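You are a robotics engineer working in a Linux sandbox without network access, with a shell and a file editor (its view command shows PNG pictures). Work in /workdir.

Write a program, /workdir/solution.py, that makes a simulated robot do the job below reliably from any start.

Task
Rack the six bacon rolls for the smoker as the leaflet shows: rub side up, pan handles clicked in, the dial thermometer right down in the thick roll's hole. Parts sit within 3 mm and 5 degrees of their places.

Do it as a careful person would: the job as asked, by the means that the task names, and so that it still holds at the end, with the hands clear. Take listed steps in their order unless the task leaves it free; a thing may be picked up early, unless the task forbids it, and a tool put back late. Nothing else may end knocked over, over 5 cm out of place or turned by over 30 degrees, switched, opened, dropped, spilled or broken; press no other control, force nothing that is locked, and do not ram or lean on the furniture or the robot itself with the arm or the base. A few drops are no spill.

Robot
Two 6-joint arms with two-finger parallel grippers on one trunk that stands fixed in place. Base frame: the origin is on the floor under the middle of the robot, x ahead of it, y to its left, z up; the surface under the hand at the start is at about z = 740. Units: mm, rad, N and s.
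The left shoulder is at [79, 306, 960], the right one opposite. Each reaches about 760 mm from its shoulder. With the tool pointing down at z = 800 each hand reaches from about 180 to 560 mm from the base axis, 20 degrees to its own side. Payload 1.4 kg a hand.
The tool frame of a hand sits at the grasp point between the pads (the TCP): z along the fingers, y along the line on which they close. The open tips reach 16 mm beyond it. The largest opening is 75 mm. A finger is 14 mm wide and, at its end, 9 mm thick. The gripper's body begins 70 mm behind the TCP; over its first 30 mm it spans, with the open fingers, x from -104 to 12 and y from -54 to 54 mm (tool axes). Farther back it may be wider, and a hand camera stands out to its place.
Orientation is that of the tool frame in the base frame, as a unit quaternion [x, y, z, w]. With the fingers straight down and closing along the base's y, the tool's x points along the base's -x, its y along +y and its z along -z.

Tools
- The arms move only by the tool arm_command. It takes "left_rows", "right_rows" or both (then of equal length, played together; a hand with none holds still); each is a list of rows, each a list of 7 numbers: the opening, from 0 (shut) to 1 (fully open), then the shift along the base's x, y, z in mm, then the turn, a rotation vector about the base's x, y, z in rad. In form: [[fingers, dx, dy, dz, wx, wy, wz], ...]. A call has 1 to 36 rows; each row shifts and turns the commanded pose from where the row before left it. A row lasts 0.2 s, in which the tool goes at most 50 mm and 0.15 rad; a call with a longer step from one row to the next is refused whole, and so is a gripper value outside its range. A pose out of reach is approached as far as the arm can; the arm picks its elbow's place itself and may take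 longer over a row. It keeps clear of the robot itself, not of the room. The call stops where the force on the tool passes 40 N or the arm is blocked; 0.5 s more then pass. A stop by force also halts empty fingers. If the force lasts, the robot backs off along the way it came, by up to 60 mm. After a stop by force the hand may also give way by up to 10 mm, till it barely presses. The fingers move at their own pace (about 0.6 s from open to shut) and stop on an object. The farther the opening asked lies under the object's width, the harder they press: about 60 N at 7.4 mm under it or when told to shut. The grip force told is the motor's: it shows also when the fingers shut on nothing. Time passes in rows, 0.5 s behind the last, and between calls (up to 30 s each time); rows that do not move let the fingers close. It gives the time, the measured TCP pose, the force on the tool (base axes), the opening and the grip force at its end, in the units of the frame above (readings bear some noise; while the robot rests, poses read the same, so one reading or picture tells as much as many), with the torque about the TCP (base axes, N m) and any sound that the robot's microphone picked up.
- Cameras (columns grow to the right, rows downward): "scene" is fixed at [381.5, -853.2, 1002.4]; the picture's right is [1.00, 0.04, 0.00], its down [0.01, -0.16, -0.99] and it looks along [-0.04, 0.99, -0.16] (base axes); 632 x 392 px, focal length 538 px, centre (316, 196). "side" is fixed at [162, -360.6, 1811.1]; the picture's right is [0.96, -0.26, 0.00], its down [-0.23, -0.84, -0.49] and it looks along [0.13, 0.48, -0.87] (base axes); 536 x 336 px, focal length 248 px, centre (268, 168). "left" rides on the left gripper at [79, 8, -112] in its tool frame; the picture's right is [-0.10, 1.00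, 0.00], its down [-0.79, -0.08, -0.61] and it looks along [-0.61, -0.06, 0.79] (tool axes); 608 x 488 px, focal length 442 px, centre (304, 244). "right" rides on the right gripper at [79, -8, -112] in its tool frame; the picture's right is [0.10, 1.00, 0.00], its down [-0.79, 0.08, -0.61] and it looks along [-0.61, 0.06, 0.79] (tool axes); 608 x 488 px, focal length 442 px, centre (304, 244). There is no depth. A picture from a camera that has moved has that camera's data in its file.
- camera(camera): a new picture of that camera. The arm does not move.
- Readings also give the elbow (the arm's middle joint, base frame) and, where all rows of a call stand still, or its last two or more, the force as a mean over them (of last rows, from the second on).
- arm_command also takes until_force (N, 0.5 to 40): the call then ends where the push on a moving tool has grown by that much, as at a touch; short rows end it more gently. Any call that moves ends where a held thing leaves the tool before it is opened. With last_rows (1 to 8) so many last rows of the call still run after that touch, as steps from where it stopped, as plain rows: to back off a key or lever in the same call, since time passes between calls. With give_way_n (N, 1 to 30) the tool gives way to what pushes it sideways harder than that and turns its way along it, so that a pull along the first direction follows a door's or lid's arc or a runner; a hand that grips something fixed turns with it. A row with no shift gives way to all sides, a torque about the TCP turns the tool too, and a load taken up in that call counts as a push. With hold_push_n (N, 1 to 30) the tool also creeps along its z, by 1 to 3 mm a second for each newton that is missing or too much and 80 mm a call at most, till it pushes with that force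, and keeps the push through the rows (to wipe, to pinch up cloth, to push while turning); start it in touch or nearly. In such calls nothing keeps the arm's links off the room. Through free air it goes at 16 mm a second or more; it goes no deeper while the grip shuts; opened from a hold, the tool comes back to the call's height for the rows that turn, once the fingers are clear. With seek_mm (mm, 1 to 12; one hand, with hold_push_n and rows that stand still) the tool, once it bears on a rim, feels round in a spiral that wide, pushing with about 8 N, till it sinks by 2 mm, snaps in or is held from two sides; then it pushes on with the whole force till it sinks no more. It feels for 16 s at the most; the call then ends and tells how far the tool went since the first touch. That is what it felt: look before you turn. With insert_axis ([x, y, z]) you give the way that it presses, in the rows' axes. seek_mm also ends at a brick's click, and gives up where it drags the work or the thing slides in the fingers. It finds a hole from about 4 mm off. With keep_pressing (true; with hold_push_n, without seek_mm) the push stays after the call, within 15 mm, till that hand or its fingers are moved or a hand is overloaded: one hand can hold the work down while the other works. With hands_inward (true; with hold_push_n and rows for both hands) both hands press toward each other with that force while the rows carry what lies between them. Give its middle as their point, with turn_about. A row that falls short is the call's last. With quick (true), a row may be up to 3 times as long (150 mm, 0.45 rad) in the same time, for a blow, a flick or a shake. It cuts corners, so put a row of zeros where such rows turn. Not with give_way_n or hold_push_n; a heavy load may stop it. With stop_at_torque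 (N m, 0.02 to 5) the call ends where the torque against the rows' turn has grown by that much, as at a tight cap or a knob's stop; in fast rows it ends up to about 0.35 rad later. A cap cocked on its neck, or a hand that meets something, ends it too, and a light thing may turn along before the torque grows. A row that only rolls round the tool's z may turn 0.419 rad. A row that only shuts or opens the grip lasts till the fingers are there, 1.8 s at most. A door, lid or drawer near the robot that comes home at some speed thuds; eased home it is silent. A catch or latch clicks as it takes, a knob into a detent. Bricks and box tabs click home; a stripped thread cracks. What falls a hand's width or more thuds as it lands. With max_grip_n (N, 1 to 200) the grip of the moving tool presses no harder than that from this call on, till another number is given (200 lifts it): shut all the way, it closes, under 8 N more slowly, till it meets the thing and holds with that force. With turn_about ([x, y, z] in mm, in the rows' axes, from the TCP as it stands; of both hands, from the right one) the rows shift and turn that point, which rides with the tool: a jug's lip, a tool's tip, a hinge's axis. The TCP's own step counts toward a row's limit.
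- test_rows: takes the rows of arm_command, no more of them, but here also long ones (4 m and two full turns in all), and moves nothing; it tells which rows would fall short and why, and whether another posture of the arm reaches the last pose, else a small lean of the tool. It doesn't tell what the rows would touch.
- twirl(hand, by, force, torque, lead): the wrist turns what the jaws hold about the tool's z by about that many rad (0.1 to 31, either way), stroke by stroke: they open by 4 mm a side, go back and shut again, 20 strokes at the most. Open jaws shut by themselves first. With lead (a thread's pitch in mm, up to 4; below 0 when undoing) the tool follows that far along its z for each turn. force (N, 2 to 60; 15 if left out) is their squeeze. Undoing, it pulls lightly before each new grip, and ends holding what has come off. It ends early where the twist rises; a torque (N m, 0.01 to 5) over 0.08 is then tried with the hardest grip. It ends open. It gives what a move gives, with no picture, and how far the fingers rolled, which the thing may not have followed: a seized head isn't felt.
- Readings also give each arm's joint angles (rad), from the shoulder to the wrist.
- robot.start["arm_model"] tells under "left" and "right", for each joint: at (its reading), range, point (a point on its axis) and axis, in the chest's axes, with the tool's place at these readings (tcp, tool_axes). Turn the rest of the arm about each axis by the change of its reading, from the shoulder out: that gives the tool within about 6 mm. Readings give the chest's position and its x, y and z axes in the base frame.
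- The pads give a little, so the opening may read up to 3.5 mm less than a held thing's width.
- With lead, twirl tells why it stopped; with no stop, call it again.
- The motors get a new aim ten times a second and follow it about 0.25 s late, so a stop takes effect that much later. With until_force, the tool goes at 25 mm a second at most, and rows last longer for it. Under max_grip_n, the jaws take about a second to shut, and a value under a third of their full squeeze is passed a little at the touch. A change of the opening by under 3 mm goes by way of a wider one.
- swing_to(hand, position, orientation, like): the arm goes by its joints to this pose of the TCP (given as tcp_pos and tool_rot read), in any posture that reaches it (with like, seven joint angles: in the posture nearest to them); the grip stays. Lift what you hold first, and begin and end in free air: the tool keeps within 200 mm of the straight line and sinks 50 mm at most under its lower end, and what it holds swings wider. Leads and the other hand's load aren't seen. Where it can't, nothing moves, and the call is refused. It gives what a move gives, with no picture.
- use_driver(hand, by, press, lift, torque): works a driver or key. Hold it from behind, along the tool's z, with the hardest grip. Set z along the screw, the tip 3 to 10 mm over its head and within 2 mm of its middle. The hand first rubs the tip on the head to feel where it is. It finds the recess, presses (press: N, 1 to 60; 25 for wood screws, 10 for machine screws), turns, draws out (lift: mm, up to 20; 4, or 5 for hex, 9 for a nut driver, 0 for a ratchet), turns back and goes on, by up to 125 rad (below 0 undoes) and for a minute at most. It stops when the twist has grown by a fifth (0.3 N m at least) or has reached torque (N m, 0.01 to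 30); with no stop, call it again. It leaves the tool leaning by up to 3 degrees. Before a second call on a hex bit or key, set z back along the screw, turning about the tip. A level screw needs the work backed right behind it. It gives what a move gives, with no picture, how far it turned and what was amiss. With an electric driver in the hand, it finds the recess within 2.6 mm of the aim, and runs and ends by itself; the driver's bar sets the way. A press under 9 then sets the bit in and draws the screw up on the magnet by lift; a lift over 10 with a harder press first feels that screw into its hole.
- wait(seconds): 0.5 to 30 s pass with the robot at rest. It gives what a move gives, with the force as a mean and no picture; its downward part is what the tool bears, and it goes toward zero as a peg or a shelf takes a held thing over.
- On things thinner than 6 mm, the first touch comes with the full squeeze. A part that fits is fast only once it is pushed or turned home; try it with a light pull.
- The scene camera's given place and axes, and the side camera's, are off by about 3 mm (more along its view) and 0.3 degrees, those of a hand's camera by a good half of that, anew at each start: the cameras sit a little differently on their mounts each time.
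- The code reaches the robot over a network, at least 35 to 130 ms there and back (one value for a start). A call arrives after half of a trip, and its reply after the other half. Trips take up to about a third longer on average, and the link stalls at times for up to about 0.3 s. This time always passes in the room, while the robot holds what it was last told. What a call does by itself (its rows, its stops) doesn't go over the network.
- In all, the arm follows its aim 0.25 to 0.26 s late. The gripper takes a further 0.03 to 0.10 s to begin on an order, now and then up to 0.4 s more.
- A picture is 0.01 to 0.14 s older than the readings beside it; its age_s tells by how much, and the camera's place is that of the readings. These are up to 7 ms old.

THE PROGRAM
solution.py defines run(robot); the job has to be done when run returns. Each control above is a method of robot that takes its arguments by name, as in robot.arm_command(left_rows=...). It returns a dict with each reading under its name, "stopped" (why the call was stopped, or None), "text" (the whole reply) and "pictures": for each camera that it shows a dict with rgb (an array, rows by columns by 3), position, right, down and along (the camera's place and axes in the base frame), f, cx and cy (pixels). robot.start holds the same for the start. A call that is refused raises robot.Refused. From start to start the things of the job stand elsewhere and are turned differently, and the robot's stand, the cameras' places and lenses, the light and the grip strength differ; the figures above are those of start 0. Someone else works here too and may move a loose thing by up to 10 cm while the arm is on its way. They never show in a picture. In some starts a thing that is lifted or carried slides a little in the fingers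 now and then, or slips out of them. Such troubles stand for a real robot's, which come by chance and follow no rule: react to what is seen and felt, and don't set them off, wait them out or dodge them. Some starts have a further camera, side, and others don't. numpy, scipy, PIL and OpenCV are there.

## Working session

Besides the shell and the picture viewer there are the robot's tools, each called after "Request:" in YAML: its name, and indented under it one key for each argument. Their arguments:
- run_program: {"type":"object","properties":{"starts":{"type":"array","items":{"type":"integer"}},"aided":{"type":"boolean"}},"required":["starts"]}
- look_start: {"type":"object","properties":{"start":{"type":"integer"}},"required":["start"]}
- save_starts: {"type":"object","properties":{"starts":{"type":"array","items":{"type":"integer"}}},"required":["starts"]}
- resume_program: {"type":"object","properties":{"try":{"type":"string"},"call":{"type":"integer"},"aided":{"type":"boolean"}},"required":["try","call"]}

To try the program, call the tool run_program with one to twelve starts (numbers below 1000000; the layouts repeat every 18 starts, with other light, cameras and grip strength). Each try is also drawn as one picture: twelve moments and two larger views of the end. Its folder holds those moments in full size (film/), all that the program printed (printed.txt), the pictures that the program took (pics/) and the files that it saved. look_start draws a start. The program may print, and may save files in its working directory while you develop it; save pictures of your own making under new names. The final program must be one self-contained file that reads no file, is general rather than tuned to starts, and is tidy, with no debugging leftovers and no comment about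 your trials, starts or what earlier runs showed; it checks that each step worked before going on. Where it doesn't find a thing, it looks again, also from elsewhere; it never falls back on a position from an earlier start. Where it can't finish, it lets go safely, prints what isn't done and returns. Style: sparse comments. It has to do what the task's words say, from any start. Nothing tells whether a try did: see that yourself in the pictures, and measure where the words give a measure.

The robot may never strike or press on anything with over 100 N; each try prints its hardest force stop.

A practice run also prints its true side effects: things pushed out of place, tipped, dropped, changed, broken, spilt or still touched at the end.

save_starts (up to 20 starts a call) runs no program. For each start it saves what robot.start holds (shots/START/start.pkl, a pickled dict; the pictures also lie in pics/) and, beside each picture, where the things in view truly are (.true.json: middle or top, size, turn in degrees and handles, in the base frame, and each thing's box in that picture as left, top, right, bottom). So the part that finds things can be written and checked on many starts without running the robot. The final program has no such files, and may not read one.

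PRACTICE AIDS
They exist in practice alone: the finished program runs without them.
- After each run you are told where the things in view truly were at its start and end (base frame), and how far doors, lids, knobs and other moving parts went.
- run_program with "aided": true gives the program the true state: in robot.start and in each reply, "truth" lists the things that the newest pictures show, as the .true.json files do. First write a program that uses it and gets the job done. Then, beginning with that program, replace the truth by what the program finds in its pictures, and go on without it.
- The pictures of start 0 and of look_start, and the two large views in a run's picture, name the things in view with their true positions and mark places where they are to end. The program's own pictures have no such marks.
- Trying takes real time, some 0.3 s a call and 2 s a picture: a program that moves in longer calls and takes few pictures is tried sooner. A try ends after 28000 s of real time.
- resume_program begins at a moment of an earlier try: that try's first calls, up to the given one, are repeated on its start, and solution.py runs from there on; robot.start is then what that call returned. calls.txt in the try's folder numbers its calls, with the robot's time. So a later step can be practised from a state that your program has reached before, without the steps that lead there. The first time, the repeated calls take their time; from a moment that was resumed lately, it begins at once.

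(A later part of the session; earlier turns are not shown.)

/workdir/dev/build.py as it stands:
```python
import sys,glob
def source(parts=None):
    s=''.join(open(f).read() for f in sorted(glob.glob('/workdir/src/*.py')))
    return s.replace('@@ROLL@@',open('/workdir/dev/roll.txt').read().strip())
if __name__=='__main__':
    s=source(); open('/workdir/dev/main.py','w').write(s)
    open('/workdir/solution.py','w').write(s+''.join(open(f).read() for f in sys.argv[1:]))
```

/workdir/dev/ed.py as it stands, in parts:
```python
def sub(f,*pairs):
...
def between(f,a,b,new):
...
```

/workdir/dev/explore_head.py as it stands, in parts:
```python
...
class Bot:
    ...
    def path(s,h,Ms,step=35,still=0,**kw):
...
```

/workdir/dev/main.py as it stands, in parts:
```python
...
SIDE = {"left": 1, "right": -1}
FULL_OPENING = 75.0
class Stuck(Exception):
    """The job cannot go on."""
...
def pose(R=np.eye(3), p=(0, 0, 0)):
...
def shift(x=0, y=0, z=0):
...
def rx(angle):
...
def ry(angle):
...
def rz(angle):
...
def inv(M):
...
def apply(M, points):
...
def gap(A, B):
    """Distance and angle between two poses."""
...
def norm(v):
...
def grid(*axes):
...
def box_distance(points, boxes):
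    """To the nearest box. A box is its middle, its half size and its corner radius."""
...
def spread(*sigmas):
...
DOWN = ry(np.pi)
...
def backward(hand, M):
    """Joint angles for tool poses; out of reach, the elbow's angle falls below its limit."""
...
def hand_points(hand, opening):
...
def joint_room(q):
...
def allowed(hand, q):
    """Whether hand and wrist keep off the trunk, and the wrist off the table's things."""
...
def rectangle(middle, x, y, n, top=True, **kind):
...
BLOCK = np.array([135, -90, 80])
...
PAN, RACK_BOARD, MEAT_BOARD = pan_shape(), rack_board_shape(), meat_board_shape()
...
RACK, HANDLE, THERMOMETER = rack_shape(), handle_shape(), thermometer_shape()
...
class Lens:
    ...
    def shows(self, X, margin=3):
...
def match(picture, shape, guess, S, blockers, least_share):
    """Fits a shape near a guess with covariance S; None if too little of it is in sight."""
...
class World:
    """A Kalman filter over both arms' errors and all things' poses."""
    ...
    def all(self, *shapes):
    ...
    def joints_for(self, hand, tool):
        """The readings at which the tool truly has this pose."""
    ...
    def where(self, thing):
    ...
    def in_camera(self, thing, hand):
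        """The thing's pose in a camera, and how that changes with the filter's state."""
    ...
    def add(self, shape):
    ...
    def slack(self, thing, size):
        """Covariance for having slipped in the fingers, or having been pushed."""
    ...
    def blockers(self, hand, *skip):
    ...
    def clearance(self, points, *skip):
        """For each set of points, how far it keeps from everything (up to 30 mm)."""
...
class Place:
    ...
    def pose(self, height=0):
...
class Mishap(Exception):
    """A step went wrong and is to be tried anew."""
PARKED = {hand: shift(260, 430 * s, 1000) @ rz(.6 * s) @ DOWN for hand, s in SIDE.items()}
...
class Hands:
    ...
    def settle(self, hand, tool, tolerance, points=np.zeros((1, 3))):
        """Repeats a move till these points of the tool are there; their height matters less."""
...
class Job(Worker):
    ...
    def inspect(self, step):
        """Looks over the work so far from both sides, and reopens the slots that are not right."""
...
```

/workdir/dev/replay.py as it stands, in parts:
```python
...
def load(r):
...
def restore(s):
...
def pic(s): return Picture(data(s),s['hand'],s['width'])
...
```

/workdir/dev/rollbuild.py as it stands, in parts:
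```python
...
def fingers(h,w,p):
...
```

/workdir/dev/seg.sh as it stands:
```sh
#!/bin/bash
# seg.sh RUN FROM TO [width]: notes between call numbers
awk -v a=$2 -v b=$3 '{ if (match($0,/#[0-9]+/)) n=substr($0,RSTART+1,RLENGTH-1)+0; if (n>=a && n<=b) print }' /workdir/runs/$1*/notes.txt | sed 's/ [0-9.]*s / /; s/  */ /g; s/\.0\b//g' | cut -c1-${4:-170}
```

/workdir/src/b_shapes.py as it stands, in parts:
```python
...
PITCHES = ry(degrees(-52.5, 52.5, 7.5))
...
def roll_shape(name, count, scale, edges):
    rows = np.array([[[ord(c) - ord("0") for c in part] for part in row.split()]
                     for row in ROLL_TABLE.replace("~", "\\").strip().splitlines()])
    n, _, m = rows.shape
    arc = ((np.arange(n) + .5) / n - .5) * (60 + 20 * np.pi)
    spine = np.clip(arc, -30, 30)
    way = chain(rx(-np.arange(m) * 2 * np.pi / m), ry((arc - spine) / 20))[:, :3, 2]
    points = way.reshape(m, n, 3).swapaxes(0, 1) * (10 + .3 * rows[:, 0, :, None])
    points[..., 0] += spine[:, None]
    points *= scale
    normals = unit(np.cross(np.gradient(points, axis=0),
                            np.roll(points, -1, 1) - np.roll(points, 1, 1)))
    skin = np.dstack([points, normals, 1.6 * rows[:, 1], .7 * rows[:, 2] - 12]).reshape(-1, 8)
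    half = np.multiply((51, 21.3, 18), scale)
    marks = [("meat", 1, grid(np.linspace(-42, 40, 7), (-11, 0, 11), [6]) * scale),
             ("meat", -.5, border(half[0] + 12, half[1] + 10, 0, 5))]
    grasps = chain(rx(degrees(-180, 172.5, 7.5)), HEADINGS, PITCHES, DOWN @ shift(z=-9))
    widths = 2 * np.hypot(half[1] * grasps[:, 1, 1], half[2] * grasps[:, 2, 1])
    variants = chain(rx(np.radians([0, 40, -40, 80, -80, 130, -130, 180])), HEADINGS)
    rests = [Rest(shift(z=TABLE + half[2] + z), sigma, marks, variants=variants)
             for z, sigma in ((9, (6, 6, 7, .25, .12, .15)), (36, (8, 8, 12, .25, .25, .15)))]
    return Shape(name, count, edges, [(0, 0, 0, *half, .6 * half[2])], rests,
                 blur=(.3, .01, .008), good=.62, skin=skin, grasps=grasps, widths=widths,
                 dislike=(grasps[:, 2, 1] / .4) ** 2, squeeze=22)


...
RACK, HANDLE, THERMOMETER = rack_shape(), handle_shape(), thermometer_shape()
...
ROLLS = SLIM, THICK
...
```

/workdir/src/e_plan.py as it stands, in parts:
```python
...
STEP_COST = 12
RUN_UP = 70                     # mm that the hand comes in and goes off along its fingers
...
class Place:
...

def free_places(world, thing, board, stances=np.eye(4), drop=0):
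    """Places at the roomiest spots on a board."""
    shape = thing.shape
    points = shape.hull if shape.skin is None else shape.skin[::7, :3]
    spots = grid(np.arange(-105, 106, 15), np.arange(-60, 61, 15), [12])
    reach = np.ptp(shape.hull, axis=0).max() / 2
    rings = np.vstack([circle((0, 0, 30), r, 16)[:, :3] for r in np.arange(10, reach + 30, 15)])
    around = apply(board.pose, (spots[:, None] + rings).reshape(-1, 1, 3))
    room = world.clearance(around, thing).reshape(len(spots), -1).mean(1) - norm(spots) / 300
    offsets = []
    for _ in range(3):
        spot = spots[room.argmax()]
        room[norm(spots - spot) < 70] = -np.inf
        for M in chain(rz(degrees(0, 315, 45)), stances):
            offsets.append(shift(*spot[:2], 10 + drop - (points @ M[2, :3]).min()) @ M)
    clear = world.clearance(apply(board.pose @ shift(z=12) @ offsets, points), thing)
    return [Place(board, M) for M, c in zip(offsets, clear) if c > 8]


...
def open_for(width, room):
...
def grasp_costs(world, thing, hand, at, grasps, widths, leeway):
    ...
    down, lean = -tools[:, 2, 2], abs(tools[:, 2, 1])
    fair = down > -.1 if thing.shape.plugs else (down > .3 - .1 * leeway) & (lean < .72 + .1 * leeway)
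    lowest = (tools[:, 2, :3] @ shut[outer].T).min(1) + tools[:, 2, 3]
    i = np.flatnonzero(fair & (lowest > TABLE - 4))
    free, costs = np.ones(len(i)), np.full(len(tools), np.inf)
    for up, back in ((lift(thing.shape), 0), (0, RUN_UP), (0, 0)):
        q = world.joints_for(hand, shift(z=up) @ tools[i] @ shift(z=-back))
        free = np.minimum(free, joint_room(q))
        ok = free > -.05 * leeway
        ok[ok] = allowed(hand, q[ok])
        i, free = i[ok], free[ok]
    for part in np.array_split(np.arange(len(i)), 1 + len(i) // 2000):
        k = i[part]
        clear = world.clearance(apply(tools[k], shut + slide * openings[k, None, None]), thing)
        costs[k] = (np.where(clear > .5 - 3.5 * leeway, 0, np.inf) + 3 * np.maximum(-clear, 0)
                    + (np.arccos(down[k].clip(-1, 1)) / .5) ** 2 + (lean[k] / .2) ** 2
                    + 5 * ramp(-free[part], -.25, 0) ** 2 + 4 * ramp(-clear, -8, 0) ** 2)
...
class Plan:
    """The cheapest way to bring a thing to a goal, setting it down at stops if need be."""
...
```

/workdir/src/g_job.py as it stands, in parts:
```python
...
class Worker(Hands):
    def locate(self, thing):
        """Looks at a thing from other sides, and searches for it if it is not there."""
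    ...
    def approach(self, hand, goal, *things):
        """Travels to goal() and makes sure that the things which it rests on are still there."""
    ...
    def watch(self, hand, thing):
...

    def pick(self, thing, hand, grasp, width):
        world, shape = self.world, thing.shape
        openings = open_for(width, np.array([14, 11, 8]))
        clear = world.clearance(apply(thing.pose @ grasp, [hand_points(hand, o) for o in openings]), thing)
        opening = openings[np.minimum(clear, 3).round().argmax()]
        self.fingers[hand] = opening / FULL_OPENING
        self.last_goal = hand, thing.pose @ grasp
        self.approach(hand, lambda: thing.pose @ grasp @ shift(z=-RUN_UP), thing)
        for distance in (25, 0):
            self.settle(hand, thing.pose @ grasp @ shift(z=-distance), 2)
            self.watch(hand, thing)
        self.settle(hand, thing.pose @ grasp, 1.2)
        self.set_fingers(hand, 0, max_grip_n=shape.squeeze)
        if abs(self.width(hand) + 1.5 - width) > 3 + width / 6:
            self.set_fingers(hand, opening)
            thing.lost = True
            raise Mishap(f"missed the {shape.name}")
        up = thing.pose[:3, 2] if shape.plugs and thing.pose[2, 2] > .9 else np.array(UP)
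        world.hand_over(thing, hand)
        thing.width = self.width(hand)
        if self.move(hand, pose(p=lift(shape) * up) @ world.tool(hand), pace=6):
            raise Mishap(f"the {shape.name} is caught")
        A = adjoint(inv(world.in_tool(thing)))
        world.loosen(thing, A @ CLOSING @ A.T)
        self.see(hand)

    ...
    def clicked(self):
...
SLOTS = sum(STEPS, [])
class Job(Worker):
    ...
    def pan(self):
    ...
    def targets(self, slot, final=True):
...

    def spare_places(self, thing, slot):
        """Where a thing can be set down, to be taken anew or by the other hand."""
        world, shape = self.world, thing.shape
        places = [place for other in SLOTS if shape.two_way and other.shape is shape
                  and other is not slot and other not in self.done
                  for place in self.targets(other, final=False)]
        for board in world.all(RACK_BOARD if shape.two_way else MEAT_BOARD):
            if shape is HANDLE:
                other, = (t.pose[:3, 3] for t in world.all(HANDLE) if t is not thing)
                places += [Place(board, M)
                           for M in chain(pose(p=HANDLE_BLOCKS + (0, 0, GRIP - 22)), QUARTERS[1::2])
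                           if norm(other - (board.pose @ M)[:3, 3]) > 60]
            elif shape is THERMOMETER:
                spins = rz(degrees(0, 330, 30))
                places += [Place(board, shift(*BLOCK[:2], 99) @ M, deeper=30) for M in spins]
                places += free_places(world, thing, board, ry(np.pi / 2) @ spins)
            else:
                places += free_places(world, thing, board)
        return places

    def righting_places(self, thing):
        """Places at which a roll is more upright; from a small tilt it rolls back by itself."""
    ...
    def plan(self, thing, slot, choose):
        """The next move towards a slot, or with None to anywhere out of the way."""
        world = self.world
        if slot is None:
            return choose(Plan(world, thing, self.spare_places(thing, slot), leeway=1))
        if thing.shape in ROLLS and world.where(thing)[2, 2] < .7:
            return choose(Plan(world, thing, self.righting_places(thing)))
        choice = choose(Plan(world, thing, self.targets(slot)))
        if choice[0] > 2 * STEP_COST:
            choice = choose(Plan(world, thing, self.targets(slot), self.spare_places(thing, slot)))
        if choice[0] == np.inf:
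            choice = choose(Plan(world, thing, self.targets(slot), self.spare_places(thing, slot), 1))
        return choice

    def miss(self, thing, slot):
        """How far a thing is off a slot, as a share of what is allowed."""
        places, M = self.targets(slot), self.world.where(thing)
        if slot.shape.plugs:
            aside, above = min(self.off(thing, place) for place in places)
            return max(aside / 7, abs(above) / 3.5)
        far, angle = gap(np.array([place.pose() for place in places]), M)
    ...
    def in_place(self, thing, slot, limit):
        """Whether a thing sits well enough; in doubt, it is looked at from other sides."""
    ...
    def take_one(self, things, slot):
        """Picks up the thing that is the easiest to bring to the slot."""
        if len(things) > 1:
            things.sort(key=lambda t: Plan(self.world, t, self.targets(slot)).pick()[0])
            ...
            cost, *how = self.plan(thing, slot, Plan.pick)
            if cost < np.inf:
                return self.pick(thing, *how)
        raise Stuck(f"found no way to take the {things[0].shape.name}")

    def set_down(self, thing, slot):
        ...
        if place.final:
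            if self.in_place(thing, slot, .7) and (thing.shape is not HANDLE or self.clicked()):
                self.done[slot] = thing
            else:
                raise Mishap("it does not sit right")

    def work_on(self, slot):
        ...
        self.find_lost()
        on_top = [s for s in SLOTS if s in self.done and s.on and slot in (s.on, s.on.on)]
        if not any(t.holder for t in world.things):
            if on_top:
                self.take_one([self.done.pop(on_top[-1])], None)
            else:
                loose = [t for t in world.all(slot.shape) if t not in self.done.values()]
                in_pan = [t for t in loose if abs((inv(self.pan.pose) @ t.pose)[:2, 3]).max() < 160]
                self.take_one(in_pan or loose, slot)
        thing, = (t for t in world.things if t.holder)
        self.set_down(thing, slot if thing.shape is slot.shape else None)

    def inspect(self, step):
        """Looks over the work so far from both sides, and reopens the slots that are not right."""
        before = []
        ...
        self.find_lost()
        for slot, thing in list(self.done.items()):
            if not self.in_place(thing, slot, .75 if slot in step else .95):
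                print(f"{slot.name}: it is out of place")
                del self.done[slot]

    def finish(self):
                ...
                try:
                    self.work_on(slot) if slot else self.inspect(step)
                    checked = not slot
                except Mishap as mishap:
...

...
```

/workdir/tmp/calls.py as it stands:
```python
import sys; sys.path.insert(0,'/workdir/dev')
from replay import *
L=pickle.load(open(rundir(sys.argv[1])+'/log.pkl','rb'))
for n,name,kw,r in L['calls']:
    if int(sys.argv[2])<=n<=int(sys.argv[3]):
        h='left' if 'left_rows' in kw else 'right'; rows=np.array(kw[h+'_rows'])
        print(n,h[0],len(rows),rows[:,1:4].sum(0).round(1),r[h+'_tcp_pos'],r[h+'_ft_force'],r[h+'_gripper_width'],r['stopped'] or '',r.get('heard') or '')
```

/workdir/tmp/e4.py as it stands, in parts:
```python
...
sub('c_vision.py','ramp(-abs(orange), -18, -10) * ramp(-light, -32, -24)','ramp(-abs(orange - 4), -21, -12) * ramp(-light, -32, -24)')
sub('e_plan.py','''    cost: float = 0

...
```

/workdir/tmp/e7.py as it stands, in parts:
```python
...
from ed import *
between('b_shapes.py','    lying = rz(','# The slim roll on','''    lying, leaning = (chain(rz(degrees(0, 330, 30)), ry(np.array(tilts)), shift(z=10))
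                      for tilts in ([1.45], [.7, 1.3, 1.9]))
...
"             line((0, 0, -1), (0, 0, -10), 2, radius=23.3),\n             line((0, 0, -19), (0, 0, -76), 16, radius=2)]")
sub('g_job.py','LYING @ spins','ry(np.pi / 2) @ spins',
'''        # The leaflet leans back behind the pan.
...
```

```bash
cd /workdir && for a in "019_start3 178 188" "019_start9 165 175" "019_start9 240 250" "020_start7 172 185" "024_start5 160 173" "026_start17 160 171"; do echo "== $a"; dev/seg.sh $a 125 | grep -v "^ #" ; done
```

```text
== 019_start3 178 188
PUT slim2 w=42.4 final=True at [261.3 118.9 776.2] z=[-0.13, 0.01, -0.99] intool [-0.6 -0.6 7.7]
 m#181 [-1.2 -0.3 9.9 -0. 0.3 -0. ] F [1.2, 0.1, -0.6]
 m#183 [-0.8 0.2 1.9 0.1 0.1 0.2] F [-1.2, 0.3, -2.1]
 m#184 [-0.3 0.1 1.7 0.1 0.1 0.2] F [-0.9, 0.5, -1.4]
 => off [-0. -0.5 0.1 0.2 -0. 0.1]
INSPECT far right roll
== 019_start9 165 175
PUT slim1 w=41.4 final=True at [413.4 -64.9 776.1] z=[-0.01, -0.25, -0.97] intool [-0.8 -0.2 6.9]
 m#169 [-0.2 0.6 9.4 0.1 -0.1 0.1] F [-1.8, 1.8, -1.6]
 m#171 [-0. -0.7 3.2 0. -0.2 -0. ] F [3, -2.6, 0.8]
 => off [ 1.9 -1. 0.3 -0.7 -0.2 -0.2]
== 019_start9 240 250
PUT thick w=53.6 final=True at [411. 11.7 781.1] z=[-0, -0.01, -1] intool [-1.2 0.5 4.8]
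 m#244 [-0. 0.2 8.6 0.2 -0.1 0.1] F [-3.4, 2.3, -1.1]
 m#246 [-0.3 0.9 1.5 -0. -0.3 0. ] F [3.1, -1, -0.8]
 => off [ 0.1 2.2 0.2 -0.2 -0.2 -0.1]
== 020_start7 172 185
 => off [-0.1 0.2 0.2 1.2 0.2 0.1]
TIP 80 inf
PICK slim3 left w=43 at [409.8 173. 767.4] z=[0.25, -0.01, -0.97] y=[0.03, 1, -0]
PUT slim3 w=42.2 final=False at [359.7 209.6 775.8] z=[0.25, 0.95, -0.17] intool [ 0.3 -0.3 8.7]
MISHAP the arm met something
 => off [ 17. 30.7 18.8 -14.1 2. 11.6]
FAILED Mishap('the arm met something')
BACK_OFF 
MISHAP out of reach
TIP -80 inf
PICK slim4 left w=43 at [292.5 391.2 769. ] z=[-0.01, -0.05, -1] y=[-1, 0.02, 0.01]
== 024_start5 160 173
MISHAP it does not sit right
BACK_OFF 
WORK_ON near right roll
PICK slim4 right w=40 at [ 322.4 -143.4 776.7] z=[-0.01, -0.72, -0.7] y=[-0, -0.7, 0.72]
== 026_start17 160 171
PUT slim4 w=42.1 final=True at [369.8 62.5 776.1] z=[-0.26, -0.11, -0.96] intool [-0.9 -0.4 8.8]
 m#165 [ 1.3 -0.9 8.7 0.2 -0.1 -0.1] F [-0.1, 0, -1]
 m#167 [ 0.7 0. 2. 0.2 -0.1 -0. ] F [-1.5, 0.8, -0.4]
 => off [0.7 1.8 0.2 0.5 0.5 0. ]
INSPECT far right roll
```

```bash
cd /workdir && for a in "019_start3 183 187" "019_start9 171 174" "019_start9 246 249" "026_start17 165 170"; do echo "== $a"; python tmp/calls.py $a ; done
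```

```text
== 019_start3 183 187
183 l 2 [ 0.4 -0.6 -7.7] [258.5, 125.2, 777.7] [-1.2, 0.3, -2.1] 42.4  
184 l 2 [ 0.4 -0.1  0. ] [259.0, 125.1, 777.5] [-0.9, 0.5, -1.4] 42.4  
186 l 1 [0. 0. 0.] [258.7, 126.2, 778.4] [0.5, -0.1, -0.3] 53.4  
187 l 10 [ 4.5 -0.5 59.7] [263.5, 125.5, 837.0] [-0.7, -0.3, -0.7] 53.4  
== 019_start9 171 174
171 l 2 [ 0.  -0.5 -7.3] [404.9, -81.0, 787.3] [3.0, -2.6, 0.8] 41.4  
173 l 1 [0. 0. 0.] [405.1, -81.1, 786.9] [-1.7, 1.9, 1.4] 52.6  
174 l 10 [-0.2 15.6 58.5] [406.0, -65.3, 843.0] [0.2, -0.7, 0.1] 52.6  
== 019_start9 246 249
246 l 2 [-0.1  0.1 -6.7] [402.4, -3.9, 788.9] [3.1, -1.0, -0.8] 53.6  
248 l 1 [0. 0. 0.] [402.2, -5.7, 790.0] [0.9, 0.1, 0.7] 64.6  
249 l 10 [-0.7  1.3 59.9] [400.8, -3.9, 849.2] [0.5, 0.1, 0.0] 64.6  
== 026_start17 165 170
165 l 7 [ -1.    0.  -32.3] [356.0, 67.6, 792.7] [-0.1, 0.0, -1.0] 42.1  
167 l 2 [-1.  -0.1 -6.8] [355.0, 68.0, 786.1] [-1.5, 0.8, -0.4] 42.1  
169 l 1 [0. 0. 0.] [354.0, 67.0, 786.6] [-0.8, 0.5, 0.1] 50.8  
170 l 10 [15.4  6.6 57.4] [367.7, 73.8, 843.3] [0.6, 0.0, -0.1] 50.8  
```

```bash
cd /workdir && grep -n "WORK_ON thermo" runs/026_start15/notes.txt | head -2; dev/seg.sh 026_start15 222 240 220; RAW=1 SC=.7 C=3 python dev/replay.py 026_start15:$(grep -o "^ #[0-9]* [lr]" runs/026_start15/notes.txt | tr -d '#lr ' | tail -6 | paste -sd,) && echo ok
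```

```text
160:WORK_ON thermometer
165:WORK_ON thermometer
 #222 l pan 0.92/0.5, thick 0.91/0.9 (-0.5,-0.2,1.8;-0,0), slim0 0.88/0.7, slim1 0.93/0.8, slim4 0.89/0.8, rack0 0.94/0.2, rack1 0.96/0.2
 => off [ 0.6 -1.1 0.2 -0.3 -0.1 -0.2]
INSPECT thick roll
 #224 l pan 0.93/0.5, thick 0.88/1, slim0 0.86/0.8, slim1 0.80/0.7, slim2 0.80/1, slim3 0.89/1, slim4 0.85/0.5, ther 0.88/0.7, rack0 0.95/0.3, rack1 0.95/0.2
 #227 r pan 0.96/0.5, thick 0.88/0.9, slim0 0.89/0.9, slim1 0.87/0.5, slim2 0.89/0.9, slim3 0.86/1, slim4 0.86/0.8, ther 0.84/0.3, rack0 0.95/0.3, rack1 0.96/0.2
WORK_ON thermometer
PICK ther left w=47 at [607.5 172.3 761.6] z=[0.45, 0.19, -0.87] y=[0.09, 0.96, 0.25]
 #230 l ther 0.70/0.7
MISHAP the hand does not get there
BACK_OFF 
WORK_ON thermometer
PICK ther left w=47 at [607.8 171.9 761.6] z=[0.45, 0.18, -0.88] y=[0.09, 0.96, 0.25]
 #234 l ther 0.84/0.7** (-0.7,1.3,-0.1;0,0)
MISHAP the thermometer has moved
BACK_OFF 
WORK_ON thermometer
BACK_OFF 
ok
```

View /workdir/tmp/m.png

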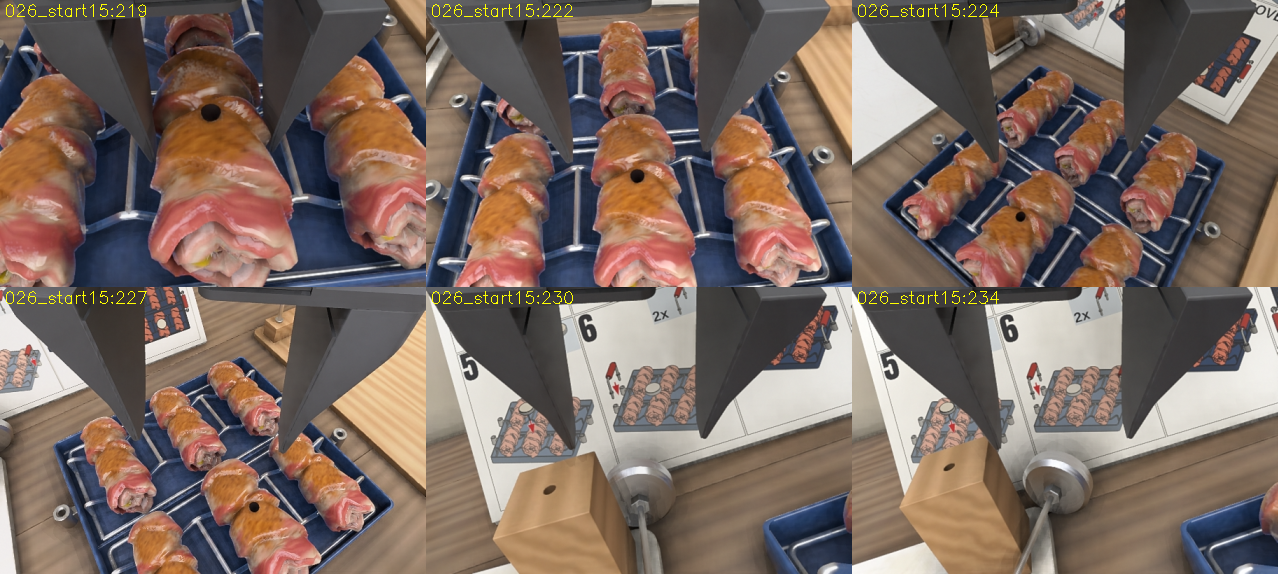

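```bash
cd /workdir && python tmp/calls.py 026_start15 228 236; cat tmp/t17.py; cat tmp/t13.py
```

```text
228 r 16 [-103.3 -465.1   55.3] [258.8, -428.6, 998.3] [0.4, -0.6, 0.6] 65.7  
229 l 16 [ 296.8 -267.5 -167.8] [556.8, 162.4, 833.6] [0.1, 1.3, 0.1] 60.4  
231 l 8 [ 20.2   9.1 -39.8] [584.9, 179.0, 818.8] [-7.6, -4.8, 25.6] 60.7  
232 l 9 [-24.4 -13.3  42.1] [553.3, 160.6, 835.4] [2.1, -1.3, -0.5] 60.6  
233 l 2 [ 3.7  1.8 -3.9] [556.4, 160.3, 833.8] [-2.2, 0.3, -0.1] 60.6  
235 l 9 [-23.2 -10.5  43.5] [532.7, 149.4, 873.6] [0.0, 1.0, -0.6] 60.6  
236 l 9 [-22.3  -9.6  42.9] [511.7, 140.0, 916.8] [1.2, -0.8, -0.8] 60.6  
import sys; sys.path.insert(0,'/workdir/dev'); sys.path.insert(0,'/workdir/tmp')
from t13 import *
print(len(THERMOMETER.grasps),np.unique(THERMOMETER.widths,return_counts=True))
def setup(run,centre,yaw,tilt):
    j,L,s=job_at(run); w=j.world; t=(w.all(THERMOMETER) or [w.add(THERMOMETER)])[0]; pan=[t for u in L['sees'] for t in u['truth'] or [] if t['name']==NAMES['pan']][0]
    G=j.pan.pose@inv(shift(*pan['centre'][:2],740)); t.pose=G@shift(*centre)@rz(np.radians(yaw))@ry(np.radians(tilt))@shift(z=40.5); t.lost=False
    for u,sl in zip(w.all(RACK)+w.all(SLIM)+w.all(THICK),SLOTS): u.pose=j.pan.pose@sl.offset; j.done[sl]=u
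    return j,t
def sim(j,t,slot):
    w=j.world
    for k in range(4):
        t0=time.time(); c,*how=j.plan(t,slot,Plan.pick)
        if c==np.inf: print('  STUCK',time.time()-t0); return
        h,g,wd=how; T=t.pose@g; print(f'  pick {h} c={c:.0f} w={wd} z={T[:3,2]} y={T[:3,1]} clear={w.clearance(apply(T,hand_points(h,wd+8))[None],t)} room={joint_room(w.joints_for(h,T)):.2f} {time.time()-t0:.0f}s')
        w.joints[h]=w.joints_for(h,T); w.slopes.clear(); w.hand_over(t,h); t.width=wd-2; t0=time.time()
        c,p=j.plan(t,slot,Plan.put); T=p.pose()@g; print(f'  put c={c:.0f} at {p.pose()[:3,3]} up={p.pose()[:3,2]} z={T[:3,2]} y={T[:3,1]} q={w.joints_for(h,T)} {time.time()-t0:.0f}s'); t.holder=None; t.pose=p.pose()
        if p.final: return
if __name__=='__main__':
  for run,*a in (('025_start15',(552,178,765),-4,94),('020_start15',(552,178,765),-4,94),('025_start3',(468,326,790),0,180),('025_start7',(452,251,763),5,72)):
    print(run); j,t=setup(run,*a)
    if run[:3]=='020':
        for u in j.world.all(HANDLE): j.world.reframe(u,shift(z=72))
    sim(j,t,SLOTS[8])
import sys; sys.path.insert(0,'/workdir/dev')
from replay import *
def job_at(run,n=None):
    L=load(run); s=L['sees'][-1] if n is None else byn(L,n); j=Job.__new__(Job); j.world=restore(s['post']); j.done={}; j.tries=Counter(); return j,L,s
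if __name__=='__main__':
  ims=[]
  for st in (15,3,7,14):
    j,L,s=job_at(f'025_start{st}'); w=j.world; t=w.all(THERMOMETER)[0]
    tr=[u for u in s['truth'] if 'therm' in u['name']]
    print(st,t.pose[:3,3],t.pose[:3,2],tr and (tr[0]['centre'],tr[0]['yaw'],tr[0]['tilt']))
    for lee in (0,1):
        c=Plan(w,t,[],leeway=lee).costs(t.pose[None]).reshape(2,-1); print(' feasible',(c<np.inf).sum(1),c.min(1), (c[:,-48:]<np.inf).sum(1))
    t0=time.time(); sp=j.spare_places(t,SLOTS[8]); print(' spare',len(sp),time.time()-t0)
    ims.append(overlay(s)[:410])
  mont(ims,2,sc=1)
```

```bash
cd /workdir && cat > tmp/t21.py <<'E'
import sys; sys.path.insert(0,'/workdir/dev')
from replay import *
w=World(); w.joints={h:backward(h,PARKED[h]) for h in SIDE}
b=w.add(MEAT_BOARD); b.pose=shift(418,308,740)@rz(np.radians(-5)); p=w.add(PAN); p.pose=shift(415,-8,740)
t=w.add(THERMOMETER); t.pose=shift(552,178,765)@rz(np.radians(-4))@ry(np.radians(94))@shift(z=40.5)
print(t.pose[:3,3],(b.pose@shift(*BLOCK))[:3,3])
def ev(name,axes,f,wd):
    P=grid(*axes); G=np.array([f(*r) for r in P]); T=t.pose@G; ok=-T[:,2,2]>.3; P,T,G=P[ok],T[ok],G[ok]
    room=np.minimum(joint_room(backward('left',T)),joint_room(backward('left',shift(z=80)@T))); ok=room>0; P,T,room,G=P[ok],T[ok],room[ok],G[ok]
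    c=np.concatenate([w.clearance(apply(x,hand_points('left',wd+8)),t) for x in np.array_split(T,1+len(T)//1000)])
    print(name,len(T))
    for lo in (0,.15):
      for k in np.argsort(-np.where(room>lo,c,-99))[:5]: print('  ',P[k],f'clear {c[k]:.1f} room {room[k]:.2f} z={T[k,:3,2]} x={T[k,:3,0]}')
r=np.radians
ev('rim',[np.arange(0,360,7.5),np.r_[np.arange(60,125,5),-np.arange(60,125,5)],(8,11,13),(-6,-1,1)],lambda s,p,d,o:shift(z=o)@rz(r(s))@ry(r(p))@DOWN@shift(z=-d),47)
for mis in (0,6,12,18):
  ev(f'faces {mis}',[np.arange(0,360,15),(90,-90),(-8,0,8),(-mis,mis),(26,)],lambda s,u,o,m,d:shift(z=-7)@rz(r(s))@rx(r(u))@shift(x=o,z=-16)@rx(r(m))@shift(z=16-d),14+mis/3)
E
python tmp/t21.py
```

```text
[592.3  175.18 762.17] [544.64 206.58 820.  ]
rim 336
   [  15. -115.   11.    1.] clear 3.0 room 0.01 z=[ 0.38  0.21 -0.9 ] x=[-0.92  0.17 -0.34]
   [ 337.5 -110.    13.     1. ] clear 2.7 room 0.08 z=[ 0.25 -0.38 -0.89] x=[-0.97 -0.06 -0.25]
   [ 345. -110.    8.   -1.] clear 2.6 room 0.03 z=[ 0.26 -0.26 -0.93] x=[-0.96 -0.02 -0.26]
   [  15. -115.   13.    1.] clear 2.4 room 0.01 z=[ 0.38  0.21 -0.9 ] x=[-0.92  0.17 -0.34]
   [ 337.5 -110.    11.     1. ] clear 2.0 room 0.08 z=[ 0.25 -0.38 -0.89] x=[-0.97 -0.06 -0.25]
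   [   0. -115.    8.    1.] clear 0.8 room 0.20 z=[ 0.36 -0.02 -0.93] x=[-0.93  0.07 -0.36]
   [   7.5 -115.    11.    -1. ] clear 0.6 room 0.15 z=[ 0.37  0.09 -0.93] x=[-0.93  0.12 -0.35]
   [ 352.5 -115.     8.     1. ] clear 0.4 room 0.27 z=[ 0.35 -0.14 -0.93] x=[-0.93  0.01 -0.35]
   [ 345. -115.    8.    1.] clear -0.1 room 0.33 z=[ 0.34 -0.26 -0.9 ] x=[-0.94 -0.04 -0.34]
   [ 330. -110.   13.   -1.] clear -0.1 room 0.18 z=[ 0.25 -0.49 -0.84] x=[-0.97 -0.1  -0.23]
faces 0 0
faces 6 0
faces 12 27
   [ 75.  90.  -8. -12.  26.] clear -4.9 room 0.04 z=[ 0.12 -0.26 -0.96] x=[ 0.05  0.96 -0.26]
   [255. -90.  -8.  12.  26.] clear -7.8 room 0.25 z=[ 0.12 -0.26 -0.96] x=[-0.05 -0.96  0.26]
   [240. -90.   0.  12.  26.] clear -8.2 room 0.31 z=[ 0.11 -0.5  -0.86] x=[-0.03 -0.87  0.5 ]
   [ 30.  90.  -8. -12.  26.] clear -8.7 room 0.36 z=[ 0.11 -0.86 -0.5 ] x=[-0.03  0.5  -0.86]
   [270. -90.   8.  12.  26.] clear -9.6 room 0.11 z=[ 0.14 -0.01 -0.99] x=[-0.07 -1.    0.  ]
   [255. -90.  -8.  12.  26.] clear -7.8 room 0.25 z=[ 0.12 -0.26 -0.96] x=[-0.05 -0.96  0.26]
   [240. -90.   0.  12.  26.] clear -8.2 room 0.31 z=[ 0.11 -0.5  -0.86] x=[-0.03 -0.87  0.5 ]
   [ 30.  90.  -8. -12.  26.] clear -8.7 room 0.36 z=[ 0.11 -0.86 -0.5 ] x=[-0.03  0.5  -0.86]
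   [225. -90.   8.  12.  26.] clear -9.9 room 0.34 z=[ 0.11 -0.7  -0.7 ] x=[-0.   -0.71  0.71]
   [ 45.  90.   8. -12.  26.] clear -9.9 room 0.32 z=[ 0.11 -0.7  -0.7 ] x=[ 0.    0.71 -0.71]
faces 18 39
   [105.  90.  -8. -18.  26.] clear 10.0 room 0.02 z=[ 0.26  0.23 -0.94] x=[0.09 0.96 0.26]
   [ 90.  90.  -8. -18.  26.] clear 7.3 room 0.25 z=[ 0.24 -0.02 -0.97] x=[ 0.07  1.   -0.  ]
   [105.  90.   0. -18.  26.] clear 3.9 room 0.07 z=[ 0.26  0.23 -0.94] x=[0.09 0.96 0.26]
   [ 90.  90.   0. -18.  26.] clear -0.6 room 0.28 z=[ 0.24 -0.02 -0.97] x=[ 0.07  1.   -0.  ]
   [105.  90.   8. -18.  26.] clear -1.1 room 0.11 z=[ 0.26  0.23 -0.94] x=[0.09 0.96 0.26]
   [ 90.  90.  -8. -18.  26.] clear 7.3 room 0.25 z=[ 0.24 -0.02 -0.97] x=[ 0.07  1.   -0.  ]
   [ 90.  90.   0. -18.  26.] clear -0.6 room 0.28 z=[ 0.24 -0.02 -0.97] x=[ 0.07  1.   -0.  ]
   [ 75.  90.  -8. -18.  26.] clear -4.5 room 0.40 z=[ 0.23 -0.26 -0.94] x=[ 0.05  0.96 -0.26]
   [300. -90.  -8.  18.  26.] clear -5.6 room 0.16 z=[ 0.28  0.46 -0.84] x=[-0.1  -0.86 -0.5 ]
   [ 90.  90.   8. -18.  26.] clear -8.2 room 0.30 z=[ 0.24 -0.02 -0.97] x=[ 0.07  1.   -0.  ]
```

```bash
cd /workdir && cp -r src tmp/src_026 && cat dev/ed.py && python - <<'E'
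import sys; sys.path.insert(0,'dev')
from ed import *
import inspect
print(inspect.signature(sub), inspect.signature(between))
E
```

```text
def sub(f,*pairs):
    f='/workdir/src/'+f if '/' not in f else f; s=open(f).read()
    for a,b in zip(pairs[::2],pairs[1::2]):
        assert s.count(a)==1,(f,s.count(a),a[:70]); s=s.replace(a,b)
    open(f,'w').write(s)
def between(f,a,b,new):
    f='/workdir/src/'+f if '/' not in f else f; s=open(f).read(); i=s.index(a); j=s.index(b,i) if b else len(s); open(f,'w').write(s[:i]+new+s[j:])
(f, *pairs) (f, a, b, new)
```

```bash
cd /workdir && python - <<'E'
import sys; sys.path.insert(0,'dev')
from ed import *
sub('b_shapes.py','HEADINGS, PITCHES, DOWN @ shift(z=-9))','HEADINGS, PITCHES, DOWN @ shift(z=-11))')
sub('e_plan.py','ok = free > -.05 * leeway','ok = free > -.05 * min(leeway, 1)')
between('g_job.py','    def pick(self, thing','        self.settle(hand, thing.pose @ grasp, 1.2)','''    def way_in(self, thing, hand, tool, width):
        """The opening, and the direction in the tool frame, that leave the fingers most room."""
        world, openings = self.world, open_for(width, np.array([14, 11, 8]))
        clear = world.clearance(apply(tool, [hand_points(hand, o) for o in openings]), thing)
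        opening = openings[np.minimum(clear, 3).round().argmax()]
        ways = ry(np.radians([0, 12, -12, 24, -24]))[:, :3, 2]
        tools = tool @ pose(p=np.linspace(-10 * ways, -RUN_UP * ways, 7))
        clear = world.clearance(apply(tools.reshape(-1, 4, 4), hand_points(hand, opening)))
        room = np.minimum(clear, 8).reshape(7, -1).sum(0) - 4 * abs(ways[:, 0])
        q = world.joints_for(hand, tools[-1])
        fair = (joint_room(q) > min(joint_room(q[0]), .1) - .02) & allowed(hand, q)
        return opening, ways[np.where(fair, room, -np.inf).argmax()]

    def pick(self, thing, hand, grasp, width):
        world, shape = self.world, thing.shape
        opening, way = self.way_in(thing, hand, thing.pose @ grasp, width)
        self.fingers[hand] = opening / FULL_OPENING
        self.last_goal = hand, thing.pose @ grasp
        self.approach(hand, lambda: thing.pose @ grasp @ pose(p=-RUN_UP * way), thing)
        for distance in (25, 0):
            self.settle(hand, thing.pose @ grasp @ pose(p=-distance * way), 2)
            self.watch(hand, thing)
''')
sub('g_job.py','''        places = [place for other in SLOTS if shape.two_way and other.shape is shape
                  and other is not slot and other not in self.done
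                  for place in self.targets(other, final=False)]''','''        places = [place for other in SLOTS if shape.two_way and other is not slot
                  and other not in self.done and self.fits(thing, other)
                  for place in self.targets(other, final=False)]''',
'''        choice = choose(Plan(world, thing, self.targets(slot)))
        if choice[0] > 2 * STEP_COST:
            choice = choose(Plan(world, thing, self.targets(slot), self.spare_places(thing, slot)))
        if choice[0] == np.inf:
            choice = choose(Plan(world, thing, self.targets(slot), self.spare_places(thing, slot), 1))
        return choice
''','''        choice = choose(Plan(world, thing, self.targets(slot)))
        if choice[0] > 2 * STEP_COST:
            return self.relay(thing, self.targets(slot), self.spare_places(thing, slot), choose)
        return choice

    def relay(self, thing, goals, stops, choose):
        """Plans with ever smaller margins till there is a way."""
        for leeway in range(3):
            choice = choose(Plan(self.world, thing, goals, stops, leeway))
            if choice[0] < np.inf:
                break
        return choice
''','''        if slot is None:
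            return choose(Plan(world, thing, self.spare_places(thing, slot), leeway=1))
        if thing.shape in ROLLS and world.where(thing)[2, 2] < .7:
            return choose(Plan(world, thing, self.righting_places(thing)))
''','''        if slot is None or not self.fits(thing, slot):
            return self.relay(thing, self.spare_places(thing, slot), (), choose)
        if thing.shape in ROLLS and world.where(thing)[2, 2] < .7:
            return self.relay(thing, self.righting_places(thing), (), choose)
''','''    def spare_places(self''','''    def in_the_way(self, slot):
        """The loose things that reach into a slot, the farthest from it first."""
        M = self.targets(slot)[0].pose()
        points = apply(M, slot.shape.hull)
        things = [t for t in self.movable() if t not in self.done.values()
                  and box_distance(apply(inv(t.pose), points), t.shape.boxes).min() < 0
                  and not (t.shape is RACK and slot.shape is not RACK)]
        return sorted(things, key=lambda t: -gap(t.pose, M)[0])

    def fits(self, thing, slot):
        return thing.shape is slot.shape and all(t is thing for t in self.in_the_way(slot))

    def movable(self):
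        return [t for t in self.world.things
                if t.shape.grasps is not None and not (t.holder or t.lost)]

    def rider(self, thing):
        """The topmost thing that lies on this one, if there is any."""
        reach = (*abs(thing.shape.hull).max(0)[:2] + 5, 140)
        above = [t for t in self.movable() if t.pose[2, 3] > thing.pose[2, 3] + 15
                 and all(abs((inv(thing.pose) @ t.pose)[:3, 3]) < reach)]
        return not thing.shape.plugs and max(above, key=lambda t: t.pose[2, 3], default=None)

    def spare_places(self''',
'''            if cost < np.inf:
                return self.pick(thing, *how)''','''            if cost < np.inf:
                self.done = {s: t for s, t in self.done.items() if t is not thing}
                return self.pick(thing, *how)''',
'''            if self.in_place(thing, slot, .7) and (thing.shape is not HANDLE or self.clicked()):
                self.done[slot] = thing
            else:
                raise Mishap("it does not sit right")
''','''            if not self.in_place(thing, slot, .7) or thing.shape is HANDLE and not self.clicked():
                raise Mishap("it does not sit right")
            self.done[slot] = thing
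            if slot.on:
                self.check(slot.on, .95)

    def check(self, slot, limit):
        if not self.in_place(self.done[slot], slot, limit):
            print(f"{slot.name}: it is out of place")
            del self.done[slot]
''','''        for slot, thing in list(self.done.items()):
            if not self.in_place(thing, slot, .75 if slot in step else .95):
                print(f"{slot.name}: it is out of place")
                del self.done[slot]
''','''        for slot in list(self.done):
            self.check(slot, .75 if slot in step else .95)
''','''                    self.work_on(slot) if slot else self.inspect(step)
''','''                    if slot:
                        self.work_on(slot)
                    else:
                        self.inspect(step)
''')
between('g_job.py','        on_top = [s for s in SLOTS','    def inspect','''        if not any(t.holder for t in world.things):
            loose = [t for t in world.all(slot.shape) if t not in self.done.values()]
            in_pan = [t for t in loose if abs((inv(self.pan.pose) @ t.pose)[:2, 3]).max() < 160]
            things = self.in_the_way(slot)[:1] or in_pan or loose
            self.take_one([t for t in things if not self.rider(t)] or [self.rider(things[0])], slot)
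        self.set_down(next(t for t in world.things if t.holder), slot)

''')
E
grep -n "def plan" -A16 src/g_job.py; grep -n "def set_down" -A22 src/g_job.py
```

```text
296:    def plan(self, thing, slot, choose):
297-        """The next move towards a slot, or with None to anywhere out of the way."""
298-        world = self.world
299-        if slot is None or not self.fits(thing, slot):
300-            return self.relay(thing, self.spare_places(thing, slot), (), choose)
301-        if thing.shape in ROLLS and world.where(thing)[2, 2] < .7:
302-            return self.relay(thing, self.righting_places(thing), (), choose)
303-        choice = choose(Plan(world, thing, self.targets(slot)))
304-        if choice[0] > 2 * STEP_COST:
305-            return self.relay(thing, self.targets(slot), self.spare_places(thing, slot), choose)
306-        return choice
307-
308-    def relay(self, thing, goals, stops, choose):
309-        """Plans with ever smaller margins till there is a way."""
310-        for leeway in range(3):
311-            choice = choose(Plan(self.world, thing, goals, stops, leeway))
312-            if choice[0] < np.inf:
344:    def set_down(self, thing, slot):
345-        cost, place = self.plan(thing, slot, Plan.put)
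346-        if cost == np.inf:
347-            cost, place = self.plan(thing, None, Plan.put)
348-        if cost == np.inf:
349-            raise Stuck(f"found no place for the {thing.shape.name}")
350-        landmarks = [t for t in self.world.things
351-                     if t is not thing and not t.lost and place.anchor.shape is not THICK
352-                     and (t in self.done.values()) == (place.anchor is self.pan)]
353-        self.put(thing, place, *landmarks)
354-        if place.final:
355-            if not self.in_place(thing, slot, .7) or thing.shape is HANDLE and not self.clicked():
356-                raise Mishap("it does not sit right")
357-            self.done[slot] = thing
358-            if slot.on:
359-                self.check(slot.on, .95)
360-
361-    def check(self, slot, limit):
362-        if not self.in_place(self.done[slot], slot, limit):
363-            print(f"{slot.name}: it is out of place")
364-            del self.done[slot]
365-
366-    def work_on(self, slot):
```

```bash
cd /workdir && python - <<'E'
import sys; sys.path.insert(0,'dev')
from ed import *
sub('g_job.py','''t.shape.boxes).min() < 0
                  and not (t.shape is RACK and slot.shape is not RACK)]''','''t.shape.boxes).min() < 0]''',
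'''        if slot is None or not self.fits(thing, slot):
            return self.relay(thing, self.spare_places(thing, slot), (), choose)
        if thing.shape in ROLLS and world.where(thing)[2, 2] < .7:
            return self.relay(thing, self.righting_places(thing), (), choose)
''','''        if thing.shape in ROLLS and world.where(thing)[2, 2] < .7:
            return self.relay(thing, self.righting_places(thing), (), choose)
        if slot is None or not self.fits(thing, slot):
            return self.relay(thing, self.spare_places(thing, slot), (), choose)
''','''        raise Stuck(f"found no way to take the {things[0].shape.name}")''','''        self.tries[slot] += 3
        self.locate(things[0])
        raise Mishap(f"found no way to take the {things[0].shape.name}")''',
'''                places += free_places(world, thing, board, ry(np.pi / 2) @ spins)
''','''                places += free_places(world, thing, board, ry(np.pi / 2) @ spins, cost=STEP_COST)
''')
sub('e_plan.py','stances=np.eye(4), drop=0):','stances=np.eye(4), drop=0, cost=0):','[Place(board, M) for M, c in','[Place(board, M, cost=cost) for M, c in')
E
cat > tmp/t22.py <<'E'
import sys; sys.path.insert(0,'/workdir/dev')
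from replay import *
import copy
A=MEAT_BOARD; B=copy.copy(A); B.edges=np.vstack([A.edges,rectangle(BLOCK,20,20,5,outline=1)]); C=copy.copy(A); C.edges=np.vstack([A.edges,rectangle(BLOCK,20,20,5)])
for r in ('026_start15','026_start13','026_start8'):
    L=load(r); res=[]
    for s in L['sees'][::3]+L['sees'][-2:]:
        w=restore(s['post'])
        if not w.all(A): continue
        t=w.all(A)[0]; p=pic(s); M,J=w.in_camera(t,s['hand'])
        if not p.shows(apply(M,BLOCK[None])).all(): continue
        S=J@w.P@J.T+spread([.4]*3,[.004]*3)+w.slack(t,1); row=[]
        for sh in (A,B,C):
            m=match(p,sh,M,S,w.blockers(s['hand'],t),.05)
            row+=[m.quality,m.share,norm(apply(m.pose,BLOCK[None])-apply(M,BLOCK[None]))[0]] if m else [np.nan]*3
        res.append(row)
    res=np.array(res); print(r,len(res),np.nanmedian(res,0),np.nanmin(res,0)[::3]); print(res[-2:])
E
python tmp/t22.py
```

```text
026_start15 5 [0.92 0.18 1.55 0.94 0.27 2.04 0.95 0.38 1.71] [0.18 0.21 0.16]
[[0.92 0.18 1.55 0.94 0.27 2.04 0.95 0.36 1.71]
 [0.18 0.18 2.54 0.21 0.26 4.53 0.16 0.38 3.78]]
026_start13 2 [0.97 0.37 2.02 0.9  0.36 2.22 0.91 0.4  2.53] [0.96 0.89 0.89]
[[0.97 0.43 1.26 0.89 0.44 1.24 0.89 0.48 1.95]
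 [0.96 0.3  2.79 0.91 0.28 3.2  0.92 0.32 3.12]]
026_start8 6 [0.97 0.4  2.6  0.82 0.47 2.12 0.83 0.53 1.85] [0.93 0.75 0.71]
[[0.97 0.43 9.15 0.79 0.54 9.13 0.83 0.59 5.68]
 [0.99 0.2  4.46 0.93 0.22 2.46 0.98 0.26 2.34]]
```

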